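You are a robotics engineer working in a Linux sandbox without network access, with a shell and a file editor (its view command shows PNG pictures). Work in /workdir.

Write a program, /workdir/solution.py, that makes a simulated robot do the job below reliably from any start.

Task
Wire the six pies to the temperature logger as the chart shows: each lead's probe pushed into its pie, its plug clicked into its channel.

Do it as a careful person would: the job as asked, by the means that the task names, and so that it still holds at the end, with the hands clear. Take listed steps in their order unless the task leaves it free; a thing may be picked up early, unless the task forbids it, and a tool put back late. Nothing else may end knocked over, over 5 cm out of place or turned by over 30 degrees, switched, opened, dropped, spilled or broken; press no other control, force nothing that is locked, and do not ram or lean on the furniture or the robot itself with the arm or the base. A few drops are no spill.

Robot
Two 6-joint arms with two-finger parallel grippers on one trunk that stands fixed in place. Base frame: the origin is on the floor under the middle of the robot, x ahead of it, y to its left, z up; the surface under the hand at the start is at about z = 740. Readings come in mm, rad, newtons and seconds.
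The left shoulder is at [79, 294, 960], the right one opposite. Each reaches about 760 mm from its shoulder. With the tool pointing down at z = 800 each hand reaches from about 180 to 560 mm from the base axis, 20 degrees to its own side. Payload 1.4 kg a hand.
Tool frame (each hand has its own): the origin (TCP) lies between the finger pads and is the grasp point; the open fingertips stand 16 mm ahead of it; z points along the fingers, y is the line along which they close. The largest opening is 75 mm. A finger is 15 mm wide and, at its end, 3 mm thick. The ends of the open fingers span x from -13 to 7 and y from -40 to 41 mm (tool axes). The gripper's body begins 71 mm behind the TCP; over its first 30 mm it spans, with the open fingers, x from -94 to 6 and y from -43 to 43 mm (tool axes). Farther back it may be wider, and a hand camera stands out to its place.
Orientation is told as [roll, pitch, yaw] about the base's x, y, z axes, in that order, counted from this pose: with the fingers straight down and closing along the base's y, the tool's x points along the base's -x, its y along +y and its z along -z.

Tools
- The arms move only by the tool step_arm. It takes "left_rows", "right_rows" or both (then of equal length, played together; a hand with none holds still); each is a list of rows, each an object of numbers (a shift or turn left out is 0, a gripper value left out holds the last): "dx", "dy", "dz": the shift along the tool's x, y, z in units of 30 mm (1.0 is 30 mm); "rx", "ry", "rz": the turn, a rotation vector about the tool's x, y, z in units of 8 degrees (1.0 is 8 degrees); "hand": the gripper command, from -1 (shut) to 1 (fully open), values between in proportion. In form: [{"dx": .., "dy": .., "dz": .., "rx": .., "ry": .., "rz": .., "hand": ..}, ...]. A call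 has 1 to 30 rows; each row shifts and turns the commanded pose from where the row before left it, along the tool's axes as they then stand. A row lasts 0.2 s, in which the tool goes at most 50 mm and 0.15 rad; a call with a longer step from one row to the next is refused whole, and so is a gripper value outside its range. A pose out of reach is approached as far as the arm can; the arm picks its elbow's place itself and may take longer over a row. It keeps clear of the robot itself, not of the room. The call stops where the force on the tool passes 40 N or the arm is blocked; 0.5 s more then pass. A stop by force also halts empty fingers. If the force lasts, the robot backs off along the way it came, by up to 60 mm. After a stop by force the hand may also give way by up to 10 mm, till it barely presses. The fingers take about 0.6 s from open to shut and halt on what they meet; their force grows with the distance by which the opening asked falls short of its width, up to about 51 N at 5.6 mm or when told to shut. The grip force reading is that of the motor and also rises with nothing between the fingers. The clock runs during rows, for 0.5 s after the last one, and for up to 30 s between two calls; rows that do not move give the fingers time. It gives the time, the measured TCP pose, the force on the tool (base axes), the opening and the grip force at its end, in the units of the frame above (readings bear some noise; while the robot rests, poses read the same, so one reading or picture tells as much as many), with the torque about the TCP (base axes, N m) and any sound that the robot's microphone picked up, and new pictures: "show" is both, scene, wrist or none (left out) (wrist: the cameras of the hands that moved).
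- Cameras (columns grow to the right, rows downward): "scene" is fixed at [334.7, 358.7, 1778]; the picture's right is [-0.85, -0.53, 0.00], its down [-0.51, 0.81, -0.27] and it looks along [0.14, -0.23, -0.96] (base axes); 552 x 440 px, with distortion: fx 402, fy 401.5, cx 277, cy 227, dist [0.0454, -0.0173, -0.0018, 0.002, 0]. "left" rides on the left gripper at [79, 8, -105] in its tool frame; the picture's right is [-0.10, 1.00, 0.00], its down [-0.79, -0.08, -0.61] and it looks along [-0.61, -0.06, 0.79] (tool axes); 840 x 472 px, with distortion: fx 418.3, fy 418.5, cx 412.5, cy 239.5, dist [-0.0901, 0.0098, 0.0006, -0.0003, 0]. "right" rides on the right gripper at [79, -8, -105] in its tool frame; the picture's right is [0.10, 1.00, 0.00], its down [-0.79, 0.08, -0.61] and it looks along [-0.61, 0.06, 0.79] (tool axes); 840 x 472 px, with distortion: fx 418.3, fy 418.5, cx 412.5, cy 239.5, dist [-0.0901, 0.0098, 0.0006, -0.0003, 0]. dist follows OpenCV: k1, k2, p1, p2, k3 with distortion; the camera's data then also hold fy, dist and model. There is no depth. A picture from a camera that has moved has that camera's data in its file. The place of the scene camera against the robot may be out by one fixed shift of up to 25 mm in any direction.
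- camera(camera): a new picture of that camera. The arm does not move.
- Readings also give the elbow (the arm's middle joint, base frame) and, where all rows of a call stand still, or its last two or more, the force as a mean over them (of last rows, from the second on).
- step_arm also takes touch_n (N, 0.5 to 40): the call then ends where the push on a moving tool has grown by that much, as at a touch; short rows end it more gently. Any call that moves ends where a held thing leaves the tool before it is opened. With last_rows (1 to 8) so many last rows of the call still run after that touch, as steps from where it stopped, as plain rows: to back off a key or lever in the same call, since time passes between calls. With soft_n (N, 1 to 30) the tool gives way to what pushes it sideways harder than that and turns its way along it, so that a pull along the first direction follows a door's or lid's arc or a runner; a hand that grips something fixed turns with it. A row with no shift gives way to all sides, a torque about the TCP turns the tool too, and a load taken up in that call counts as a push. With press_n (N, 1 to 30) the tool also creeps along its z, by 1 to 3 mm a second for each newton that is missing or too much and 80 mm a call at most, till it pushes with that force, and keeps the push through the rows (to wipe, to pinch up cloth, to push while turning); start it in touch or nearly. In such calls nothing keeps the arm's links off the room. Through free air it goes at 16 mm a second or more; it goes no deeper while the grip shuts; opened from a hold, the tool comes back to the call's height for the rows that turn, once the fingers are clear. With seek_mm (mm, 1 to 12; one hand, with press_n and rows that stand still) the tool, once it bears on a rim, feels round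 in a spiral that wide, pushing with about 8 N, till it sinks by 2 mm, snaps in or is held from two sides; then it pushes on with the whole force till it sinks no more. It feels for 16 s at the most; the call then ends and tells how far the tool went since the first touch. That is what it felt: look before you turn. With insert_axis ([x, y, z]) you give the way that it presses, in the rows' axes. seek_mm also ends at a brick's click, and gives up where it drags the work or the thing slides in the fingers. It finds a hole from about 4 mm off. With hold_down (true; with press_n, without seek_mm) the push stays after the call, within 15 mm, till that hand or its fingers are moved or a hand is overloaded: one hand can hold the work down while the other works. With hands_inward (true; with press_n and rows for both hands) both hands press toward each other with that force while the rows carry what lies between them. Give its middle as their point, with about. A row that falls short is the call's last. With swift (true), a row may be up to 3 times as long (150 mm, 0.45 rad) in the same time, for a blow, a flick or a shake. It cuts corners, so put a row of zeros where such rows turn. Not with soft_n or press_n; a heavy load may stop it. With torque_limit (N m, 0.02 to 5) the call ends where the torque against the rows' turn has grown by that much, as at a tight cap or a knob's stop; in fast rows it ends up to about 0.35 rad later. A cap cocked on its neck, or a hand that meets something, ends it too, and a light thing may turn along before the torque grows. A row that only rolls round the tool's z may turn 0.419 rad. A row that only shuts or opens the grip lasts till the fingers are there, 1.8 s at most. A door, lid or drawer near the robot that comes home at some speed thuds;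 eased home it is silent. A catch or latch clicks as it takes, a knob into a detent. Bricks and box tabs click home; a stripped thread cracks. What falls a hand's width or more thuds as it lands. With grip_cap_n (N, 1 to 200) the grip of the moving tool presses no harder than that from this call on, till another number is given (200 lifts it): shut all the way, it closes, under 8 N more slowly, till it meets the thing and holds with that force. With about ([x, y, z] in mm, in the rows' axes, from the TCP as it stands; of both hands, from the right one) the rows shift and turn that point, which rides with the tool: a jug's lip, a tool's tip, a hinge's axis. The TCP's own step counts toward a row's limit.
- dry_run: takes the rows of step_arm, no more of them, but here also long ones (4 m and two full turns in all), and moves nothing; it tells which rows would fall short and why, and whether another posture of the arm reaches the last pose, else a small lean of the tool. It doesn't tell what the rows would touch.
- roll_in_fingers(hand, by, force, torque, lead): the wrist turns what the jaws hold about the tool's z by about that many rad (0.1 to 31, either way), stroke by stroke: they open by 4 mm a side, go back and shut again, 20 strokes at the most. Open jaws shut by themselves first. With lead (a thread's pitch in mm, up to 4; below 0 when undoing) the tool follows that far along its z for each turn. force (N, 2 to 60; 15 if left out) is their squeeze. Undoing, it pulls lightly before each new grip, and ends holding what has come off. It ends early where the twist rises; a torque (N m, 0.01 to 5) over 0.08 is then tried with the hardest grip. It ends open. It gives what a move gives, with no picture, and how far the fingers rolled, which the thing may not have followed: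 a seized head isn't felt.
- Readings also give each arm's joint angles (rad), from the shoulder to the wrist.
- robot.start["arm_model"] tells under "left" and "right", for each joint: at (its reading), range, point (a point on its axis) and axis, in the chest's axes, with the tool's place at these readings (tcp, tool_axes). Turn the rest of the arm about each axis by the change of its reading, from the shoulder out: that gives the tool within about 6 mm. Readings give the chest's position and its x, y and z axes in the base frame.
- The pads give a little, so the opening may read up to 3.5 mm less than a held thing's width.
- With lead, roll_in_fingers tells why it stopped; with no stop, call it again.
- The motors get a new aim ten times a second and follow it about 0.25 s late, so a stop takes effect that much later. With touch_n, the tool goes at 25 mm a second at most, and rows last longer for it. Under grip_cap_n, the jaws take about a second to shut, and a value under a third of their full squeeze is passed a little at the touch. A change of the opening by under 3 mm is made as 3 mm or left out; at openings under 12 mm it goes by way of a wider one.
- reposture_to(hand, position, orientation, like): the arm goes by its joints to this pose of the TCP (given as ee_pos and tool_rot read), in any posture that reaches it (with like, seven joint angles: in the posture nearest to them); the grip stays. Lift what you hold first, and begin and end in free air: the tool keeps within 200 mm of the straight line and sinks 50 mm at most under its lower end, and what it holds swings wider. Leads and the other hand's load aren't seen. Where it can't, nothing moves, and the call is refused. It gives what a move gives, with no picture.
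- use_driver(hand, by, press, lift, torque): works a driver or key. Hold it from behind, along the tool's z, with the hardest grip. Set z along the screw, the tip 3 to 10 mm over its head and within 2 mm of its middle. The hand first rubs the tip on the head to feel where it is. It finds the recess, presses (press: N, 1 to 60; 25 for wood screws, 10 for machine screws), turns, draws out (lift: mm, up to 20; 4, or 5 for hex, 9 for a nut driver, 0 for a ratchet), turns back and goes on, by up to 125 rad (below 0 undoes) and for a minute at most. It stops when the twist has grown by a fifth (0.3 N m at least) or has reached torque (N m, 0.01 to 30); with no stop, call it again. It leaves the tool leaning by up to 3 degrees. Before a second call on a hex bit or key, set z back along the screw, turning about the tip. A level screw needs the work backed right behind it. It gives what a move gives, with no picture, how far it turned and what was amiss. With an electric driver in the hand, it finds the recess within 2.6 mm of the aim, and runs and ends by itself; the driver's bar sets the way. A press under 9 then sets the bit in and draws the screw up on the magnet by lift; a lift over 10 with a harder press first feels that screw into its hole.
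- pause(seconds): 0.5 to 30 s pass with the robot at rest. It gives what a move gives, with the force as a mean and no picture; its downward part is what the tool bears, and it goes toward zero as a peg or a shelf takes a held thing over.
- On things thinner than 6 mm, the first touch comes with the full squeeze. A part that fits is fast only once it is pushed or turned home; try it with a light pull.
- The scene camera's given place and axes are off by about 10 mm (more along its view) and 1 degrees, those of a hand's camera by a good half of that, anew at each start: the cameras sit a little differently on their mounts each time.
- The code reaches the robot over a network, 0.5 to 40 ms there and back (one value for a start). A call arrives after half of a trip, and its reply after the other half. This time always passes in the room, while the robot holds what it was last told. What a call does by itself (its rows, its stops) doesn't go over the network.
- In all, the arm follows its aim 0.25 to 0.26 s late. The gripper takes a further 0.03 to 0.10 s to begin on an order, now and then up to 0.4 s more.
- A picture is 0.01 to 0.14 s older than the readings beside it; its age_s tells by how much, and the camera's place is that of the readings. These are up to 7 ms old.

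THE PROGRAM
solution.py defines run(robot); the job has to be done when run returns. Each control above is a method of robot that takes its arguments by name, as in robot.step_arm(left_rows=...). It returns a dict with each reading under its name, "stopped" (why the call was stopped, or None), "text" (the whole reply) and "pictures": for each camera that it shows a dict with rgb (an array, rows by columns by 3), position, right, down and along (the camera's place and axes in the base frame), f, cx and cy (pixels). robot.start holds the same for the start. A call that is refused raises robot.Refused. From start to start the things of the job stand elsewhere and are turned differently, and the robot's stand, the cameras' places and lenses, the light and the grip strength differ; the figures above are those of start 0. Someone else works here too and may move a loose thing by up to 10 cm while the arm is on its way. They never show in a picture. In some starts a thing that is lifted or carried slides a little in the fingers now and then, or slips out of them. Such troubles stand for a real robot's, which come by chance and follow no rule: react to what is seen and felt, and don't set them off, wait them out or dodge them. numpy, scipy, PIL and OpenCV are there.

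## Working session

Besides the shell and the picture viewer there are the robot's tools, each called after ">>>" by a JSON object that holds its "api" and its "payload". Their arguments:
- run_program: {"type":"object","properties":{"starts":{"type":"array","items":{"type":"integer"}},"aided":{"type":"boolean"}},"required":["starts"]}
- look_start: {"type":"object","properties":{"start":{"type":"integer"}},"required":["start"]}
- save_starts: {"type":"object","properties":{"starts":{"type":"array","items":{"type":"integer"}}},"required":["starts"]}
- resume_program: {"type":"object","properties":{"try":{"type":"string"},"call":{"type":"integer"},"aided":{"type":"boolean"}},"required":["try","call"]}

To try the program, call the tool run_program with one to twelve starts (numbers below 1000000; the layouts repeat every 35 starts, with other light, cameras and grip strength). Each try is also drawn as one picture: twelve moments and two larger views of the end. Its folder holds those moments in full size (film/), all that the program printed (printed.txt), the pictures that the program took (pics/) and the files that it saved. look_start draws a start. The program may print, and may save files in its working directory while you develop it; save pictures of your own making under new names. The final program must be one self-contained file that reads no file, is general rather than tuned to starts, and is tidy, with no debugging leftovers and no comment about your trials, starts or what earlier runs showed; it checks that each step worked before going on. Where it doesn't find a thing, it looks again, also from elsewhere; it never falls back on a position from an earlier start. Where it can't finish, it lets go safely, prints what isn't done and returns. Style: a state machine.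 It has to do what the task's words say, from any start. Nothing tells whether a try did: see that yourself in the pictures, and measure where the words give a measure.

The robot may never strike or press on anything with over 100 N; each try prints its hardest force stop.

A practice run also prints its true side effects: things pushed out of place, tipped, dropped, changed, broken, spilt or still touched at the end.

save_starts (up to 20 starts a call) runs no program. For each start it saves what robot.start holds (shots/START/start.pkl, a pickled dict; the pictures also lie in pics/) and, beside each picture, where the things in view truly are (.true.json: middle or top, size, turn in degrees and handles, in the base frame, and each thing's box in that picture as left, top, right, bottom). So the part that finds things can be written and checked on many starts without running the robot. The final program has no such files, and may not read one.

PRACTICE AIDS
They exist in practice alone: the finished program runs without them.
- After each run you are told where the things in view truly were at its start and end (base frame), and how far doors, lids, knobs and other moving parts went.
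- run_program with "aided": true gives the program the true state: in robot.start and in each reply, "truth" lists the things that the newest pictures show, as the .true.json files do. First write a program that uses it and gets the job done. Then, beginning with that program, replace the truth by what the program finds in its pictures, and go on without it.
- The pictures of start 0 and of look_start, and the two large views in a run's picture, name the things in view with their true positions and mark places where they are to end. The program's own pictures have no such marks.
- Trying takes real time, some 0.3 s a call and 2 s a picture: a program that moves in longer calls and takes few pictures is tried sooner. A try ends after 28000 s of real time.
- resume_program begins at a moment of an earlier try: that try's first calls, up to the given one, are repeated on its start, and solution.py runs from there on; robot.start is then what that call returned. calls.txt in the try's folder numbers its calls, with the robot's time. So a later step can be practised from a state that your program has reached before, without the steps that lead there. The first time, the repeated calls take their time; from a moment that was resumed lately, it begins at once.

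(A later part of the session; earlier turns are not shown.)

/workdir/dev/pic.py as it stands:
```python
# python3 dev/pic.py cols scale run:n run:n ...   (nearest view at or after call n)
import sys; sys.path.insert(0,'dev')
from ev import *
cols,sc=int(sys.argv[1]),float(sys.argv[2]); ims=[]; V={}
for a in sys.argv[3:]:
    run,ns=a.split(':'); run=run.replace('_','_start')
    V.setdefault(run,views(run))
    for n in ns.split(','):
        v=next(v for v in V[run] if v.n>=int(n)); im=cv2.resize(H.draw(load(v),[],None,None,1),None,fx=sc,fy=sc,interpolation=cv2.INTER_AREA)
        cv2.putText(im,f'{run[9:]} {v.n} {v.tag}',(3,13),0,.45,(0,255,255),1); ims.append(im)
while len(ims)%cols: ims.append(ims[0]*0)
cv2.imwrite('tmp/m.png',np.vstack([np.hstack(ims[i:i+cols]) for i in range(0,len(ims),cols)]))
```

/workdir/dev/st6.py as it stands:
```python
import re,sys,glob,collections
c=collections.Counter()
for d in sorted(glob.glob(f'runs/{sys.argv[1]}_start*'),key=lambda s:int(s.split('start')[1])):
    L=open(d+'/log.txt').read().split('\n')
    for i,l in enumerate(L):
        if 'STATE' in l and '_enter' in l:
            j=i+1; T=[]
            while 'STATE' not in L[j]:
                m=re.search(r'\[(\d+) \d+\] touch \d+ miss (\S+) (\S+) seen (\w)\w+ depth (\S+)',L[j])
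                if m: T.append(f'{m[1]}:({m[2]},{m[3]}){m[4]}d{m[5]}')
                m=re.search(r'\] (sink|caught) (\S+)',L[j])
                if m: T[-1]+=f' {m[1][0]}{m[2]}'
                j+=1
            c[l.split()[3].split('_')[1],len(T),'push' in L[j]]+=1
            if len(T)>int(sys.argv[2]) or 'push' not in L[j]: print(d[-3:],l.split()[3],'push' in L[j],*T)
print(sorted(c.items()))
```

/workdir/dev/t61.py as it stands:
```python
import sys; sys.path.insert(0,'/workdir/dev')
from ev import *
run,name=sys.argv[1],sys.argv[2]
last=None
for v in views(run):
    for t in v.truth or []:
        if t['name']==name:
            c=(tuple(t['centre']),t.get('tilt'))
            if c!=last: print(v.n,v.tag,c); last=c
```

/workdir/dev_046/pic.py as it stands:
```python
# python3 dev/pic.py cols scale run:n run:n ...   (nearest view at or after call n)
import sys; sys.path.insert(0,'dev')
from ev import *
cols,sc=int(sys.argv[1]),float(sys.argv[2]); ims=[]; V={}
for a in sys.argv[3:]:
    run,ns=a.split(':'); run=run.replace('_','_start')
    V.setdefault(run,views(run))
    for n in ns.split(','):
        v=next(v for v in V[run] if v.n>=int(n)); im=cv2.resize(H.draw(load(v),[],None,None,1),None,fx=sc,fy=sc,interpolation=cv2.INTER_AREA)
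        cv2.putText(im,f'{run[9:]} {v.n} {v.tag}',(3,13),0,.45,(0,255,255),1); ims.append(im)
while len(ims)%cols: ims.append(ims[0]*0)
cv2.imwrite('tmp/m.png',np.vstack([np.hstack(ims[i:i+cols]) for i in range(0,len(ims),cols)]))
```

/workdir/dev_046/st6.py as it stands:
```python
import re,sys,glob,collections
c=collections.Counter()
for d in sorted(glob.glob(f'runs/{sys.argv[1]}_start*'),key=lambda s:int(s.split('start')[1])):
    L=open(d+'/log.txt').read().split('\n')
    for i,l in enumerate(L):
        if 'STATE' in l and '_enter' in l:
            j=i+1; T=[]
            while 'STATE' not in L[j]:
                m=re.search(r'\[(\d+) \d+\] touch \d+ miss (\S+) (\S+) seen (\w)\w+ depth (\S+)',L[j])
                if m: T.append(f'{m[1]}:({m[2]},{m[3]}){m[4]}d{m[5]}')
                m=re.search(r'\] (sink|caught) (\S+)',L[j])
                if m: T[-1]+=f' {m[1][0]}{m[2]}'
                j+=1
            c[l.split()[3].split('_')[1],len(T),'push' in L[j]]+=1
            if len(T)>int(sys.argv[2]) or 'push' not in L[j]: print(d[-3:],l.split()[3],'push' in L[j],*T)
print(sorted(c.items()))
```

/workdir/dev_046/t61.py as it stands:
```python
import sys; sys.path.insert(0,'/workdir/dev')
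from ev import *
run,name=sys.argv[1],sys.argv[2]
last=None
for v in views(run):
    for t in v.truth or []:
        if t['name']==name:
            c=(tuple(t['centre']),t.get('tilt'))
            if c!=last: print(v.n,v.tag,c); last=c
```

```bash
cd /workdir; grep -n -m1 -B14 -A4 "limit at 140" runs/054_start538/trace.txt | grep -v dry_run | cut -c1-230; grep -n -m1 -B32 -A6 "140 N" runs/054_start538/log.txt | cut -c1-200; python3 dev/st6.py 054 5
```

```text
1111-1111 1062.3 step_arm {'left_rows': 2} [303.1, 109.2, 849.6] F[-0.9, -1.3, -0.1] w10.2 g54.9 left joints allow a turn about the tool's z of: [1.222, -3.142]
1113-1113 1063.5 step_arm {'left_rows': 3} [302.7, 109.6, 848.9] F[-0.7, -0.2, 7.8] w10.2 g54.5 left joints allow a turn about the tool's z of: [1.222, -3.142]
1115-1115 1064.7 step_arm {'left_rows': 3} [302.7, 110.4, 848.5] F[-0.9, 1.1, 11.9] w10.2 g54.9 left joints allow a turn about the tool's z of: [1.222, -3.142]
1117-1117 1065.6 step_arm {'left_rows': 2} [305.8, 110.2, 848.5] F[-1.3, 1.0, 11.6] w10.2 g55.1 left joints allow a turn about the tool's z of: [1.222, -3.142]
1119-1119 1066.6 step_arm {'left_rows': 2} [304.7, 110.6, 847.8] F[-0.5, 0.6, 13.2] w10.2 g55.3 left joints allow a turn about the tool's z of: [1.222, -3.142]
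1121-1121 1067.6 step_arm {'left_rows': 2} [300.1, 110.0, 847.2] F[-1.7, -0.4, 8.9] w10.2 g55.6 left joints allow a turn about the tool's z of: [1.222, -3.142]
1123-1123 1068.6 step_arm {'left_rows': 2} [299.4, 106.8, 847.9] F[-1.6, 2.0, 14.3] w10.2 g55.1 left joints allow a turn about the tool's z of: [1.222, -3.142]
1125:1125 1069.5 step_arm {'left_rows': 2} [293.0, 91.8, 855.5] F[-2.7, 2.1, 0.8] w1.9 g51.1 left joints allow a turn about the tool's z of: [1.222, -2.967] stops so far: 1, the hardest at 140 N stopped in row 2 (left hand): the f
1126-1126 1070.5 step_arm {'left_rows': 2} [294.4, 94.5, 854.8] F[-0.6, 0.7, -0.6] w1.9 g51.8 left joints allow a turn about the tool's z of: [1.222, -3.142] stops so far: 1, the hardest at 140 N
1127-1127 1071.2 reposture_to {'hand': 'left', 'position': [291.66747198530754, 92.31087850184258, 857.420168864625], 'orientation': [0.015593555281940286, -0.8844895768186636, -1.486103171825445], 'like': [0.45, -0.014, 0.0, 2.54
1128-1128 1071.2 camera {'camera': 'left'}
1129-1129 1072.3 step_arm {'left_rows': 2} [293.1, 96.1, 855.8] F[1.6, 0.0, -0.4] w1.9 g51.1 left joints allow a turn about the tool's z of: [1.222, -3.142] stops so far: 1, the hardest at 140 N
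910-[1072 1024] touch 0 miss -7.0 -1.9 seen True depth -0.9 by reading [-4.2 -2.  -0.9] [ 0.  -0.8  1.6]
911-[1072 1024] brush 0.0
912-[1077 1031] in hand [-4.2 -0.3 10.3] swing 50.0 skew 0.6 farther 5.5 q0.84 gain0.20 seen0.79 w10.2 needle 1.00
913-[1077 1031] slipped [-1.  -0.   1.2]
914-[1077 1031] touch 1 miss -1.7 0.4 seen True depth -0.3 by reading [ 1.4  0.3 -1.2] [-0.2  0.5  1.9]
915-[1079 1034] stir -0.3 [-0.9  1.2  0. ] [ 1.  -0.9  1.7]
916-[1083 1037] in hand [-3.9 -0.3 10.3] swing 49.5 skew 0.6 farther 4.6 q0.80 gain0.15 seen0.79 w10.2 needle 1.00
917-[1083 1037] slipped [-0.2 -0.1  0.5]
918-[1083 1037] touch 2 miss -0.0 0.1 seen True depth 0.3 by reading [ 2.2  1.1 -0.6] [0.3 0.5 2.1]
919-[1085 1040] stir 0.0 [-0.3 -0.9  0.2] [2.7 0.3 2.7]
920-[1089 1043] in hand [-4.1 -0.3 10.3] swing 49.7 skew 0.6 farther 5.3 q0.84 gain0.17 seen0.80 w10.2 needle 1.00
921-[1089 1043] slipped [ 0.   0.1 -0.2]
922-[1089 1043] touch 3 miss 1.8 0.3 seen True depth 0.1 by reading [ 3.7  0.9 -0.8] [0.5 0.5 2.1]
923-[1091 1046] stir 0.1 [-0.3 -1.7  0.1] [-0.1  0.2  2. ]
924-[1095 1049] in hand [-3.9 -0.3 10.3] swing 49.1 skew 0.6 farther 5.1 q0.85 gain0.16 seen0.80 w10.2 needle 1.00
925-[1095 1049] slipped [-0.3 -0.   0.5]
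926-[1095 1049] touch 4 miss -2.0 -0.4 seen True depth 0.2 by reading [ 0.7  0.  -0.6] [0.4 0.1 3.2]
927-[1097 1052] stir 0.4 [-2.6  1.2 -0.1] [-0.2  1.4  5.2]
928-[1101 1055] in hand [-3.3 -0.3 10.5] swing 49.4 skew 0.5 farther 1.8 q0.73 gain0.04 seen0.78 w10.2 needle 1.00
929-[1101 1055] as before [ 0.8 -0.  -0. ]
930-[1101 1055] touch 5 miss 10.2 0.7 seen True depth 1.4 by reading [10.1  1.   0.6] [ 1.4 -0.8  0.6]
931-[1103 1058] stir 4.1 [ 1.1 -0.1 -2.8] [ 2.3 -2.9  1.8]
932-[1105 1059] sink 4.7 [-0.7  0.4  6.4]
933-[1107 1060] caught 2.4 [2.4 0.2 1. ] [-2.5 -0.6 -0.3]
934-[1109 1061] caught 4.2 [-1.6 -1.7  1.5] [ 2.9  0.2 -1.2]
935-[1111 1062] STATE green_probe_push cpu45
936-[1113 1064] press 8 depth 3.4 [-0.4  0.4 -0.7] [-0.7 -0.2  7.8] 3 None False
937-[1115 1065] press 12 depth 3.9 [-0.4  1.2 -1.1] [-0.9  1.1 11.9] 3 None False
938-[1117 1066] press 11 depth 3.7 [ 2.7  1.  -1.1] [-1.3  1.  11.6] 2 None False 3 180
939-[1119 1067] press 11 depth 4.3 [ 1.6  1.4 -1.8] [-0.5  0.6 13.2] 2 None False 3 240
940-[1121 1068] press 11 depth 4.5 [-3.   0.8 -2.4] [-1.7 -0.4  8.9] 2 None False 3 300
941-[1123 1069] press 11 depth 4.4 [-3.7 -2.4 -1.7] [-1.6  2.  14.3] 2 None False 3 360
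942:[1125 1070] RESYNC left stopped in row 2 (left hand): the force on the tool passed its limit at 140 N (the readings are from after the stop); the commanded pose is now the measured one [ 21.  -40.
943-[1125 1070] press 11 depth -3.8 [-10.1 -17.4   5.9] [-2.7  2.1  0.8] 2 stopped in row 2 (left hand): the force on the tool passed its limit at 140 N (the readings are from after the stop); the com
944-[1127 1071] in step left [ 1.6  2.1 -1.8]
945-[1127 1071] TROUBLE the green probe has left the fingers
946-[1127 1071] STATE green_probe_recover cpu45 [277.0, 169.0, 826.0] 7
947-[1129 1072] STATE green_probe_regrip cpu45
948-[1132 1076] stance [-81.2   0. ] merit 0.80
525 green_plug_enter False 575:(-5.0,-0.0)Fd0.9 580:(0.0,0.0)Fd20.1 s34.1 c17.7 588:(0.0,0.0)Fd1.7 s3.1 596:(2.0,0.0)Fd19.6 s33.9 c17.6 604:(-2.0,-0.0)Fd1.6 s3.8 612:(4.0,-1.0)Fd20.2 s34.0 c17.2 620:(6.0,-0.0)Fd20.9 s34.3 c16.3 628:(-4.0,1.0)Fd2.0 s4.0
525 green_plug_enter False 647:(-5.0,0.0)Fd1.7 652:(0.0,0.0)Fd2.6 s3.9 660:(0.0,0.0)Fd1.7 s3.3 668:(2.0,-0.0)Fd15.9 s33.9 c16.8 676:(-2.0,0.0)Fd2.1 s3.7 684:(4.0,-1.0)Fd17.9 s34.3 c15.0 692:(6.0,-0.0)Fd17.8 s34.4 c15.4 700:(-4.0,1.0)Fd1.6 s3.9
525 green_plug_enter False 719:(-5.0,-0.0)Fd16.3 724:(0.0,0.0)Fd19.2 s34.1 c17.2 732:(0.0,0.0)Fd16.7 s34.3 c20.3 740:(2.0,-0.0)Fd15.2 s34.4 c17.0 748:(-2.0,0.0)Fd2.7 s3.6 756:(4.0,-1.0)Fd18.3 s34.3 c16.3 764:(6.0,0.0)Fd18.6 s34.1 c16.4 772:(-4.0,1.0)Fd2.4 s3.5
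525 green_plug_enter False 859:(-5.0,0.0)Fd1.1 864:(0.0,0.0)Fd0.8 s34.2 c16.8 874:(0.0,0.0)Fd1.8 s3.7 882:(2.0,-0.0)Fd19.5 s34.2 c17.5 890:(-2.0,0.0)Fd1.9 s3.8 898:(4.0,-1.0)Fd21.7 s34.2 c16.1 906:(6.0,0.0)Fd21.6 s34.2 c17.4 914:(-4.0,1.0)Fd1.9 s4.1
525 green_plug_enter False 933:(-5.0,-0.0)Fd1.4 938:(0.0,0.0)Fd1.6 s4.0 946:(0.0,0.0)Fd16.1 s34.3 c17.7 954:(2.0,0.0)Fd16.8 s34.0 c17.1 962:(-2.0,-0.0)Fd2.5 s4.4 970:(4.0,-1.0)Fd18.0 s34.4 c16.7 978:(6.0,0.0)Fd17.0 s34.1 c17.2 986:(-4.0,1.0)Fd2.3 s3.5
525 green_plug_enter False 1005:(-5.0,0.0)Fd18.6 1010:(0.0,0.0)Fd18.1 s41.8 c17.9 1018:(0.0,0.0)Fd19.4 s46.6 c17.0 1026:(2.0,0.0)Fd20.1 s34.9 c19.0 1034:(-2.0,-0.0)Fd2.9 s46.8 c18.5 1044:(4.0,-1.0)Fd20.1 s34.6 c17.1 1052:(6.0,0.0)Fd18.9 s34.3 c18.2 1060:(-4.0,1.0)Fd2.6 s4.4
525 blue_plug_enter False 1307:(-5.0,-0.0)Fd-2.3 1312:(0.0,0.0)Fd-2.7 1318:(0.0,0.0)Fd-1.7 1324:(2.0,0.0)Fd-3.9 1330:(-2.0,-0.0)Fd-1.6 1336:(4.0,-1.0)Fd-5.6 1342:(6.0,0.0)Fd-6.9 1348:(-4.0,1.0)Fd-2.6
525 blue_plug_enter False 1365:(-5.0,0.0)Fd-2.8 1370:(0.0,0.0)Fd2.5 s4.7 c2.2 c15.4 1382:(1.4,3.8)Td4.0 1386:(2.0,0.0)Fd-0.7 1392:(-2.0,-0.0)Fd-0.9 1398:(4.0,-1.0)Fd-0.4 1404:(6.0,-0.0)Fd-3.5 1410:(-4.0,1.0)Fd-7.1
528 black_plug_enter False 189:(-5.0,0.0)Fd-5.2 194:(0.0,0.0)Fd-4.9 200:(0.0,0.0)Fd-3.8 206:(2.0,-0.0)Fd-3.2 212:(-2.0,0.0)Fd-3.5 218:(4.0,-1.0)Fd-5.0 224:(6.0,-0.0)Fd-5.1 230:(-4.0,1.0)Fd-5.3
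528 white_plug_enter False 398:(-5.0,-0.0)Fd1.6 403:(0.0,0.0)Fd1.6 s3.2 411:(0.0,0.0)Fd1.6 s2.9 419:(2.0,0.0)Fd1.8 s3.3 427:(-2.0,-0.0)Fd1.5 s3.2 435:(4.0,-1.0)Fd1.9 s3.2 443:(6.0,0.0)Fd1.7 s3.3 451:(-4.0,1.0)Fd1.5 s3.3
528 white_plug_enter False 465:(-5.0,-0.0)Fd1.5 470:(0.0,0.0)Fd1.7 s3.1 478:(0.0,0.0)Fd1.5 s3.0 486:(2.0,0.0)Fd1.8 s3.2 494:(-2.0,-0.0)Fd1.5 s3.2 502:(4.0,-1.0)Fd1.7 s3.6 510:(6.0,0.0)Fd1.9 s3.4 518:(-4.0,1.0)Fd1.4 s3.0
528 red_plug_enter False 1170:(-9.4,-1.1)Td-0.8 1175:(9.5,3.2)Td0.4 1179:(5.9,-3.1)Td-0.8 1183:(-10.5,-0.6)Td0.1 1187:(-4.4,0.4)Td0.8 1191:(9.4,3.4)Td0.6 1195:(2.4,-4.6)Td-1.2 1199:(-5.0,0.7)Td-0.2
532 black_plug_enter False 198:(-5.0,-0.0)Fd-0.5 203:(0.0,0.0)Fd0.5 s1.7 211:(0.0,0.0)Fd1.5 217:(2.0,-0.0)Fd1.2 223:(-2.0,0.0)Fd0.1 229:(4.0,-1.0)Fd1.9 235:(6.0,0.0)Fd0.3 241:(-4.0,1.0)Fd1.3 s2.0
532 black_plug_enter True 255:(-5.0,-0.0)Fd0.3 260:(0.0,0.0)Fd0.9 s3.5 268:(0.0,0.0)Fd2.5 274:(2.0,-0.0)Fd1.2 280:(-2.0,0.0)Fd0.9 s4.1 288:(4.0,-1.0)Fd1.7 s4.4 296:(6.0,-0.0)Fd2.9 s4.2 304:(-4.0,1.0)Fd4.4 s4.7 c3.8 c11.8
538 white_probe_enter False 277:(0.3,0.9)Td3.6 282:(-0.0,1.9)Td3.8 s4.4 290:(-0.3,-0.7)Td3.9 s4.4 298:(2.7,-0.7)Td3.9 s5.0 c14.5 308:(-1.4,1.9)Td5.0 s5.4 c14.0 316:(5.4,-1.6)Td4.6 s5.4 c8.3 c26.4 328:(9.6,-1.1)Td5.3 s5.8 c12.6 336:(-4.4,2.3)Td5.7
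538 white_probe_enter False 346:(6.2,-2.6)Td5.3 351:(-0.7,0.9)Td0.6 357:(1.2,-1.0)Td0.6 363:(-0.6,2.5)Td0.3 367:(0.3,-3.7)Td0.4 371:(7.6,0.9)Td0.0 377:(9.0,-2.2)Td0.4 383:(-3.9,2.4)Td0.4
538 white_probe_enter False 393:(7.4,-4.9)Td6.0 398:(1.0,-1.1)Td0.0 404:(-0.4,2.3)Td0.2 410:(1.7,-2.3)Td0.3 416:(-0.4,-2.0)Td0.2 422:(4.7,-0.4)Td0.4 428:(5.2,0.2)Td0.9 s1.7 436:(-1.3,2.3)Td1.4 s2.3
538 green_probe_enter False 966:(-1.8,-1.6)Td-0.9 971:(1.5,0.3)Td-2.1 977:(1.6,0.1)Td-3.1 983:(1.5,-1.0)Td-2.8 989:(-2.0,0.8)Td-3.4 995:(3.8,-0.7)Td-2.1 1001:(7.1,-1.7)Td-2.8 1007:(-1.9,1.1)Td-4.1
538 green_probe_enter False 1019:(-7.7,-2.9)Td0.7 1024:(0.0,0.0)Fd0.2 1030:(0.0,0.0)Fd0.1 1036:(2.0,-0.0)Fd0.2 1042:(-2.0,0.0)Fd0.0 1048:(4.0,-1.0)Fd0.1 1054:(6.0,-0.0)Fd0.1 1060:(-4.0,1.0)Fd0.2
538 green_probe_enter True 1072:(-7.0,-1.9)Td-0.9 1077:(-1.7,0.4)Td-0.3 1083:(-0.0,0.1)Td0.3 1089:(1.8,0.3)Td0.1 1095:(-2.0,-0.4)Td0.2 1101:(10.2,0.7)Td1.4 s4.7 c2.4 c4.2
544 red_plug_enter False 1050:(-5.0,0.0)Fd1.5 1055:(0.0,0.0)Fd1.3 s3.5 1063:(0.0,0.0)Fd1.1 s3.5 1071:(2.0,0.0)Fd1.1 s3.7 1079:(-2.0,-0.0)Fd0.9 s3.4 1087:(4.0,-1.0)Fd1.2 s3.6 1095:(6.0,0.0)Fd1.5 s3.4 1103:(-4.0,1.0)Fd1.8 s4.1
544 red_plug_enter True 1117:(-5.0,0.0)Fd3.7 1122:(0.0,0.0)Fd3.3 s4.7 c11.6 1132:(0.0,0.0)Fd2.9 s5.1 c8.8 c24.1 1144:(2.0,-0.0)Fd2.3 s4.9 c11.1 1154:(-2.0,0.0)Fd2.9 s4.7 c13.0 1164:(4.0,-1.0)Fd2.9 s4.6 c8.4 c16.9 1176:(6.0,-0.0)Fd2.6 s5.0 c11.2 1186:(-4.0,1.0)Fd6.4 s11.5 c2.3 c5.4
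556 purple_probe_enter False 550:(-6.6,-1.2)Td-0.4 555:(-0.5,-0.1)Td-0.2 561:(0.7,-0.2)Td0.1 567:(0.6,2.8)Td0.2 571:(-0.2,-2.7)Td0.1 575:(1.7,0.0)Td-0.1 581:(6.2,0.1)Td-0.4 587:(-3.0,0.8)Td1.1
556 purple_probe_enter True 597:(-4.9,-3.9)Td-0.0 602:(-1.1,2.2)Td-0.0 608:(0.0,0.0)Fd-0.1 614:(2.0,0.0)Fd-0.0 620:(-0.3,-3.2)Td-0.1 624:(4.0,-1.0)Fd0.7 630:(5.5,3.0)Td0.5 634:(0.4,-0.3)Td4.5 s6.3 c1.8 c5.1
[(('plug', 2, True), 59), (('plug', 3, True), 5), (('plug', 4, True), 2), (('plug', 8, False), 14), (('plug', 8, True), 2), (('probe', 2, True), 63), (('probe', 3, True), 4), (('probe', 5, True), 2), (('probe', 6, True), 1), (('probe', 8, False), 6), (('probe', 8, True), 1)]
```

```bash
cd /workdir && for x in "528 black_plug" "532 black_plug" "528 white_plug" "525 green_plug" "544 red_plug"; do set -- $x; echo == $x; grep -m1 -A14 "STATE $2_hover" runs/054_start$1/log.txt | grep -v "nudge\|as before" | cut -c1-190; done; python3 dev/pic.py 3 0.6 054_528:183,189,398 054_532:198 054_525:575 054_544:1050
```

```text
== 528 black_plug
[180 165] STATE black_plug_hover cpu10
[180 165] stance [49.4  0. ] merit 0.95
[183 168] holes 7 {6: [-0.6, -0.7], 7: [-6.2, -0.6]}
[183 168] STATE black_plug_enter cpu10
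[185 169] in hand [0.9 0.3 8.7] swing 41.1 skew -0.2 farther 1.0 q0.83 gain0.01 seen0.72 w10.2 needle nan
[185 169] holes 7 {6: [-0.3, 0.9], 7: [-6.0, 0.5]}
[189 173] in hand [0.9 0.3 8.8] swing 41.2 skew -0.2 farther 0.3 q0.83 gain0.00 seen0.72 w10.2 needle nan
[189 173] holes 7 {6: [-1.4, -3.0], 7: [-7.0, -2.6]}
[189 173] touch 0 miss -5.0 0.0 seen False depth -5.2 by reading [-6.1 -1.  -5.2] [-1.   0.2  4.6]
[189 173] brush -5.2
[194 180] in hand [2.2 0.3 9.3] swing 38.2 skew 0.0 farther -1.8 q0.83 gain0.05 seen0.75 w10.2 needle nan
== 532 black_plug
[189 172] STATE black_plug_hover cpu11
[189 172] stance [64.  0.] merit 0.90
[191 175] RESYNC right None [ -0.1 -17.9 -14. ] ['t: 174.7']
[192 175] holes 7 {6: [-4.6, -7.8], 7: [-5.1, -6.1], 8: [-5.5, -4.3]}
[192 175] STATE black_plug_enter cpu11
[194 176] in hand [1.3 0.1 9.7] swing 48.9 skew 0.3 farther 3.3 q0.83 gain0.03 seen0.82 w10.4 needle nan
[194 176] holes 7 {8: [-7.1, -5.9]}
[198 180] in hand [1.3 0.1 9.7] swing 50.1 skew 0.2 farther 3.1 q0.86 gain0.02 seen0.82 w10.4 needle nan
[198 180] holes 7 {8: [-6.6, -6.1]}
[198 180] touch 0 miss -5.0 -0.0 seen False depth -0.5 by reading [ 7.7 -1.3 -0.5] [-2.2 -4.4  3.2]
[198 180] brush -0.5
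[203 187] in hand [ 2.3  0.1 10.1] swing 49.7 skew 0.2 farther -0.5 q0.88 gain0.04 seen0.78 w10.4 needle nan
== 528 white_plug
[389 360] STATE white_plug_hover cpu19
[389 360] stance [32.8  0. ] merit 1.00
[392 362] holes 9 {6: [-2.0, -1.8]}
[392 362] STATE white_plug_enter cpu19
[394 363] in hand [1.4 0.2 7.8] swing 35.6 skew -0.1 farther -5.2 q0.35 gain-0.02 seen0.72 w10.5 needle nan
[394 363] holes 9 {6: [-1.4, -1.1]}
[398 367] in hand [-1.6  0.4  6.6] swing 36.1 skew -0.0 farther 0.4 q0.35 gain0.00 seen0.71 w10.5 needle nan
[398 367] holes 9 {6: [-2.1, -5.3]}
[398 367] touch 0 miss -5.0 -0.0 seen False depth 1.6 by reading [-6.7 -0.6  1.6] [-2.1 -0.6  5.4]
[398 367] brush 1.6
[403 374] in hand [-1.4  0.4  6.6] swing 33.8 skew 0.1 farther -0.1 q0.33 gain0.00 seen0.71 w10.5 needle nan
== 525 green_plug
[556 507] STATE green_plug_hover cpu30
[556 507] stance [-13.8   0. ] merit 1.00
[559 509] holes 6 {10: [-7.2, 5.3]}
[561 511] match logger [-15.1  35.9   6. ] 0.50 here 0.17
[561 511] MOVED logger [-15.1  35.9   6. ] []
[561 511] stance [-10.5   0. ] merit 1.00
[564 513] holes 6 {}
[566 515] match logger [  5.9 -35.5   0. ] 0.53 here 0.48
[566 515] stance [-10.5   0. ] merit 1.00
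[569 517] holes 6 {}
[569 517] STATE green_plug_enter cpu31
[571 518] in hand [-0.5 -0.3 10.2] swing 40.0 skew 0.5 farther 3.1 q0.67 gain0.03 seen0.64 w10.5 needle 1.00
[571 518] holes 6 {}
== 544 red_plug
[1031 914] STATE red_plug_hover cpu44
[1031 914] stance [-64.6   0. ] merit 0.85
[1034 916] holes 8 {}
[1036 917] match logger [-9.8 71.6  3. ] 0.32 here 0.16
[1036 917] MOVED logger [-8.3 -0.5  0.1] [2]
[1036 917] stance [-65.2   0. ] merit 0.85
[1039 919] holes 8 {}
[1041 920] match logger [-2.5 73.5  3. ] 0.30 here 0.19
[1041 920] stance [-65.2   0. ] merit 0.85
[1044 922] holes 8 {}
[1044 922] STATE red_plug_enter cpu45
[1046 923] in hand [ 1.  -0.2  9.4] swing 30.8 skew 0.0 farther 3.0 q0.68 gain0.01 seen0.75 w10.5 needle nan
[1046 923] holes 8 {}
```

View /workdir/tmp/m.png

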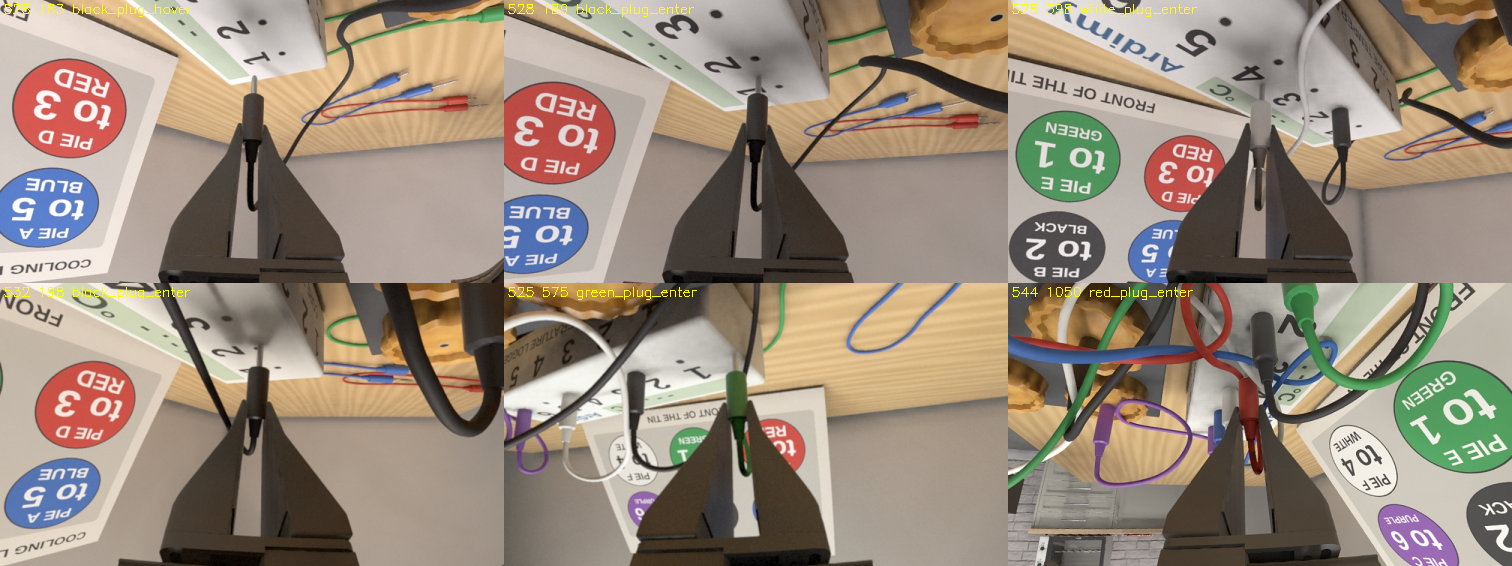

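```bash
cd /workdir && grep -n "MOVED\|TROUBLE\|RESYNC\|calibrated\|stance\|holes [45] \|make_room" runs/054_start538/log.txt | cut -c1-170 | awk '!/holes/ || NR%4==0' | head -50; python3 dev/t61.py 054_start538 "black probe" | cut -c1-120 | tail -12; python3 dev/pic.py 3 0.6 054_538:277,351,966,1083,1101,1128
```

```text
2:[38 32] calibrated left 10 16.502609643179987
3:[59 57] calibrated right 10 27.634227279524023
52:[96 97] stance [49.8  0. ] merit 1.00
130:[191 186] stance [56.7  0. ] merit 0.95
202:[268 261] stance [51.5  0. ] merit 1.00
225:[298 289] holes 5 {2: [2.7, -2.6], 3: [2.7, -3.2], 4: [2.6, -3.1]}
253:[337 320] stance [71.5  0. ] merit 0.90
254:[340 322] holes 5 {2: [-2.5, -1.9], 3: [-2.2, -4.5], 4: [-1.9, -3.3]}
272:[357 340] holes 5 {2: [-0.7, -3.1], 3: [0.2, -4.7], 4: [0.2, -3.8]}
296:[384 367] stance [91.5  0. ] merit 0.80
310:[398 381] holes 5 {0: [0.4, -4.3], 2: [0.2, -2.5]}
334:[428 412] holes 5 {0: [-2.1, -4.1], 2: [-1.3, -1.5]}
344:[441 424] TROUBLE the white probe does not find its hole
404:[504 490] stance [51.5  0. ] merit 1.00
405:[507 492] holes 5 {2: [-0.2, -0.8], 3: [-0.4, -2.1], 4: [-0.1, -1.8], 5: [0.2, -1.3]}
477:[589 568] stance [41.5  0. ] merit 1.00
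552:[666 640] stance [35.4  0. ] merit 1.00
623:[745 714] stance [43.1  0. ] merit 1.00
701:[828 789] stance [-15.4   0. ] merit 1.00
760:[897 848] TROUBLE the green probe sits too near the edge of the pads
814:[957 909] stance [-61.2   0. ] merit 0.90
815:[960 911] holes 4 {4: [-0.2, 0.7]}
854:[1010 963] stance [-81.2   0. ] merit 0.80
860:[1015 966] holes 4 {4: [0.5, -2.4]}
882:[1042 996] holes 4 {}
901:[1063 1017] stance [-81.2   0. ] merit 0.80
942:[1125 1070] RESYNC left stopped in row 2 (left hand): the force on the tool passed its limit at 140 N (the readings are from after the stop); the commanded pose is no
945:[1127 1071] TROUBLE the green probe has left the fingers
948:[1132 1076] stance [-81.2   0. ] merit 0.80
952:[1142 1087] MOVED tin [-29.6  87.8   3.1] [0]
997:[1178 1124] stance [-38.2   0. ] merit 0.85
1061:[1255 1196] stance [-61.4   0. ] merit 0.85
1141:[1348 1286] stance [-52.2   0. ] merit 0.57
89 black_probe_swing ((323.0, -96.0, 910.0), 41)
91 black_probe_swing ((330.0, -90.0, 906.0), 25)
99 black_probe_hover ((382.0, 88.0, 855.0), 1)
101 black_probe_enter ((382.0, 89.0, 843.0), 1)
105 black_probe_enter ((384.0, 96.0, 830.0), 0)
110 black_probe_enter ((382.0, 88.0, 830.0), 1)
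118 black_probe_enter ((382.0, 89.0, 830.0), 1)
124 black_probe_enter ((383.0, 87.0, 830.0), 1)
130 black_probe_enter ((385.0, 91.0, 827.0), 1)
158 black_probe_release ((385.0, 90.0, 798.0), 0)
1128 green_probe_recover ((353.0, 180.0, 798.0), 0)
1136 green_probe_regrip ((355.0, 180.0, 798.0), 0)
```

View /workdir/tmp/m.png

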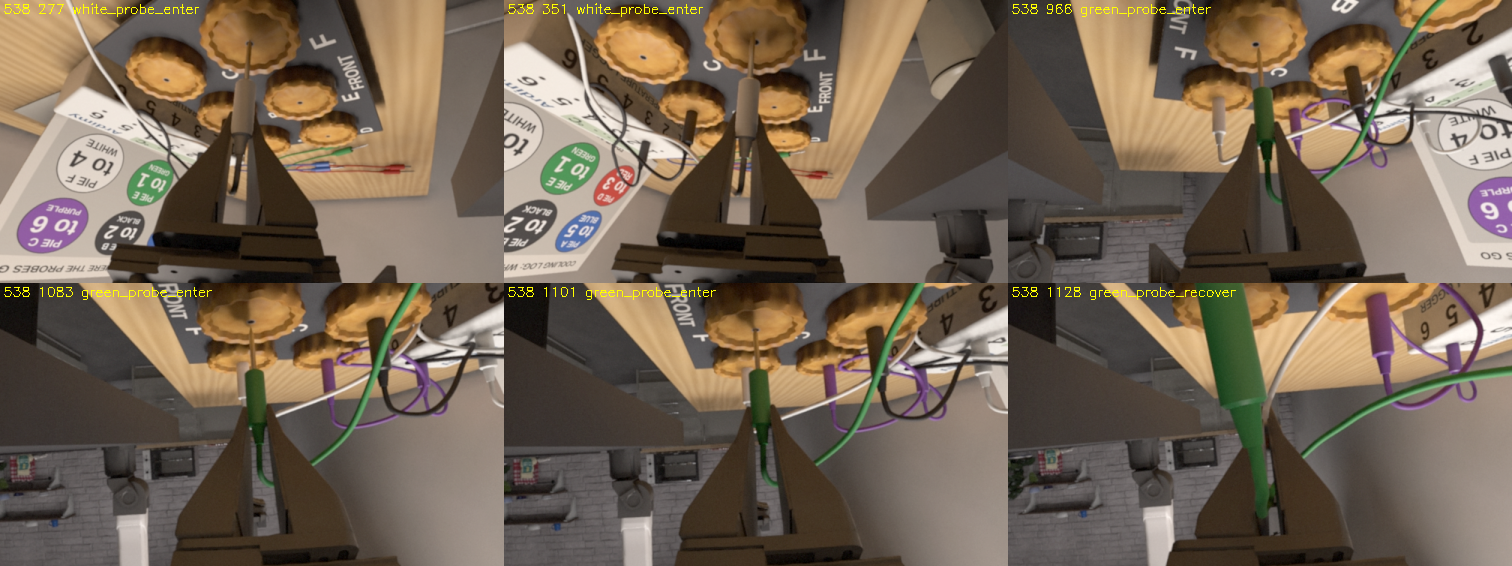

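```bash
cd /workdir && ls dev | head -120 && wc -l dev/p*.py && cat solution.py
```

```text
__pycache__
build.py
clean.py
core.py
ev.py
harness.py
kin.py
lib.py
mont.py
near.py
p1_geom.py
p2_arm.py
p3_ends.py
p4_survey.py
p5_pick.py
p6_pivot.py
p7_insert.py
p8_job.py
pic.py
plot.py
side.py
st.py
st2.py
st3.py
st4.py
st5.py
st6.py
sub.py
t1.py
t10.py
t11.py
t12.py
t13.py
t14.py
t15.py
t16.py
t17.py
t18.py
t19.py
t2.py
t20.py
t21.py
t22.py
t23.py
t24.py
t25.py
t26.py
t27.py
t28.py
t29.py
t3.py
t30.py
t31.py
t32.py
t33.py
t34.py
t35.py
t36.py
t4.py
t40.py
t41.py
t42.py
t43.py
t44.py
t45.py
t46.py
t47.py
t48.py
t49.py
t5.py
t50.py
t51.py
t52.py
t53.py
t54.py
t55.py
t56.py
t57.py
t58.py
t59.py
t6.py
t60.py
t61.py
t62.py
t63.py
t64.py
t65.py
t66.py
t67.py
t68.py
t69.py
t7.py
t70.py
t71.py
t8.py
t9.py
vis0.py
x1.py
x2.py
   327 dev/p1_geom.py
   385 dev/p2_arm.py
   310 dev/p3_ends.py
   296 dev/p4_survey.py
   313 dev/p5_pick.py
   151 dev/p6_pivot.py
   291 dev/p7_insert.py
   245 dev/p8_job.py
    12 dev/pic.py
    13 dev/plot.py
  2343 total
import sys; sys.path.insert(0,'/workdir/dev')
from core import *
import harness as H
H.STOP=lambda job: job.state=='choose' and (sum(t.failures for t in job.tasks)>=5 or H.ROBOT.t>1300)
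```

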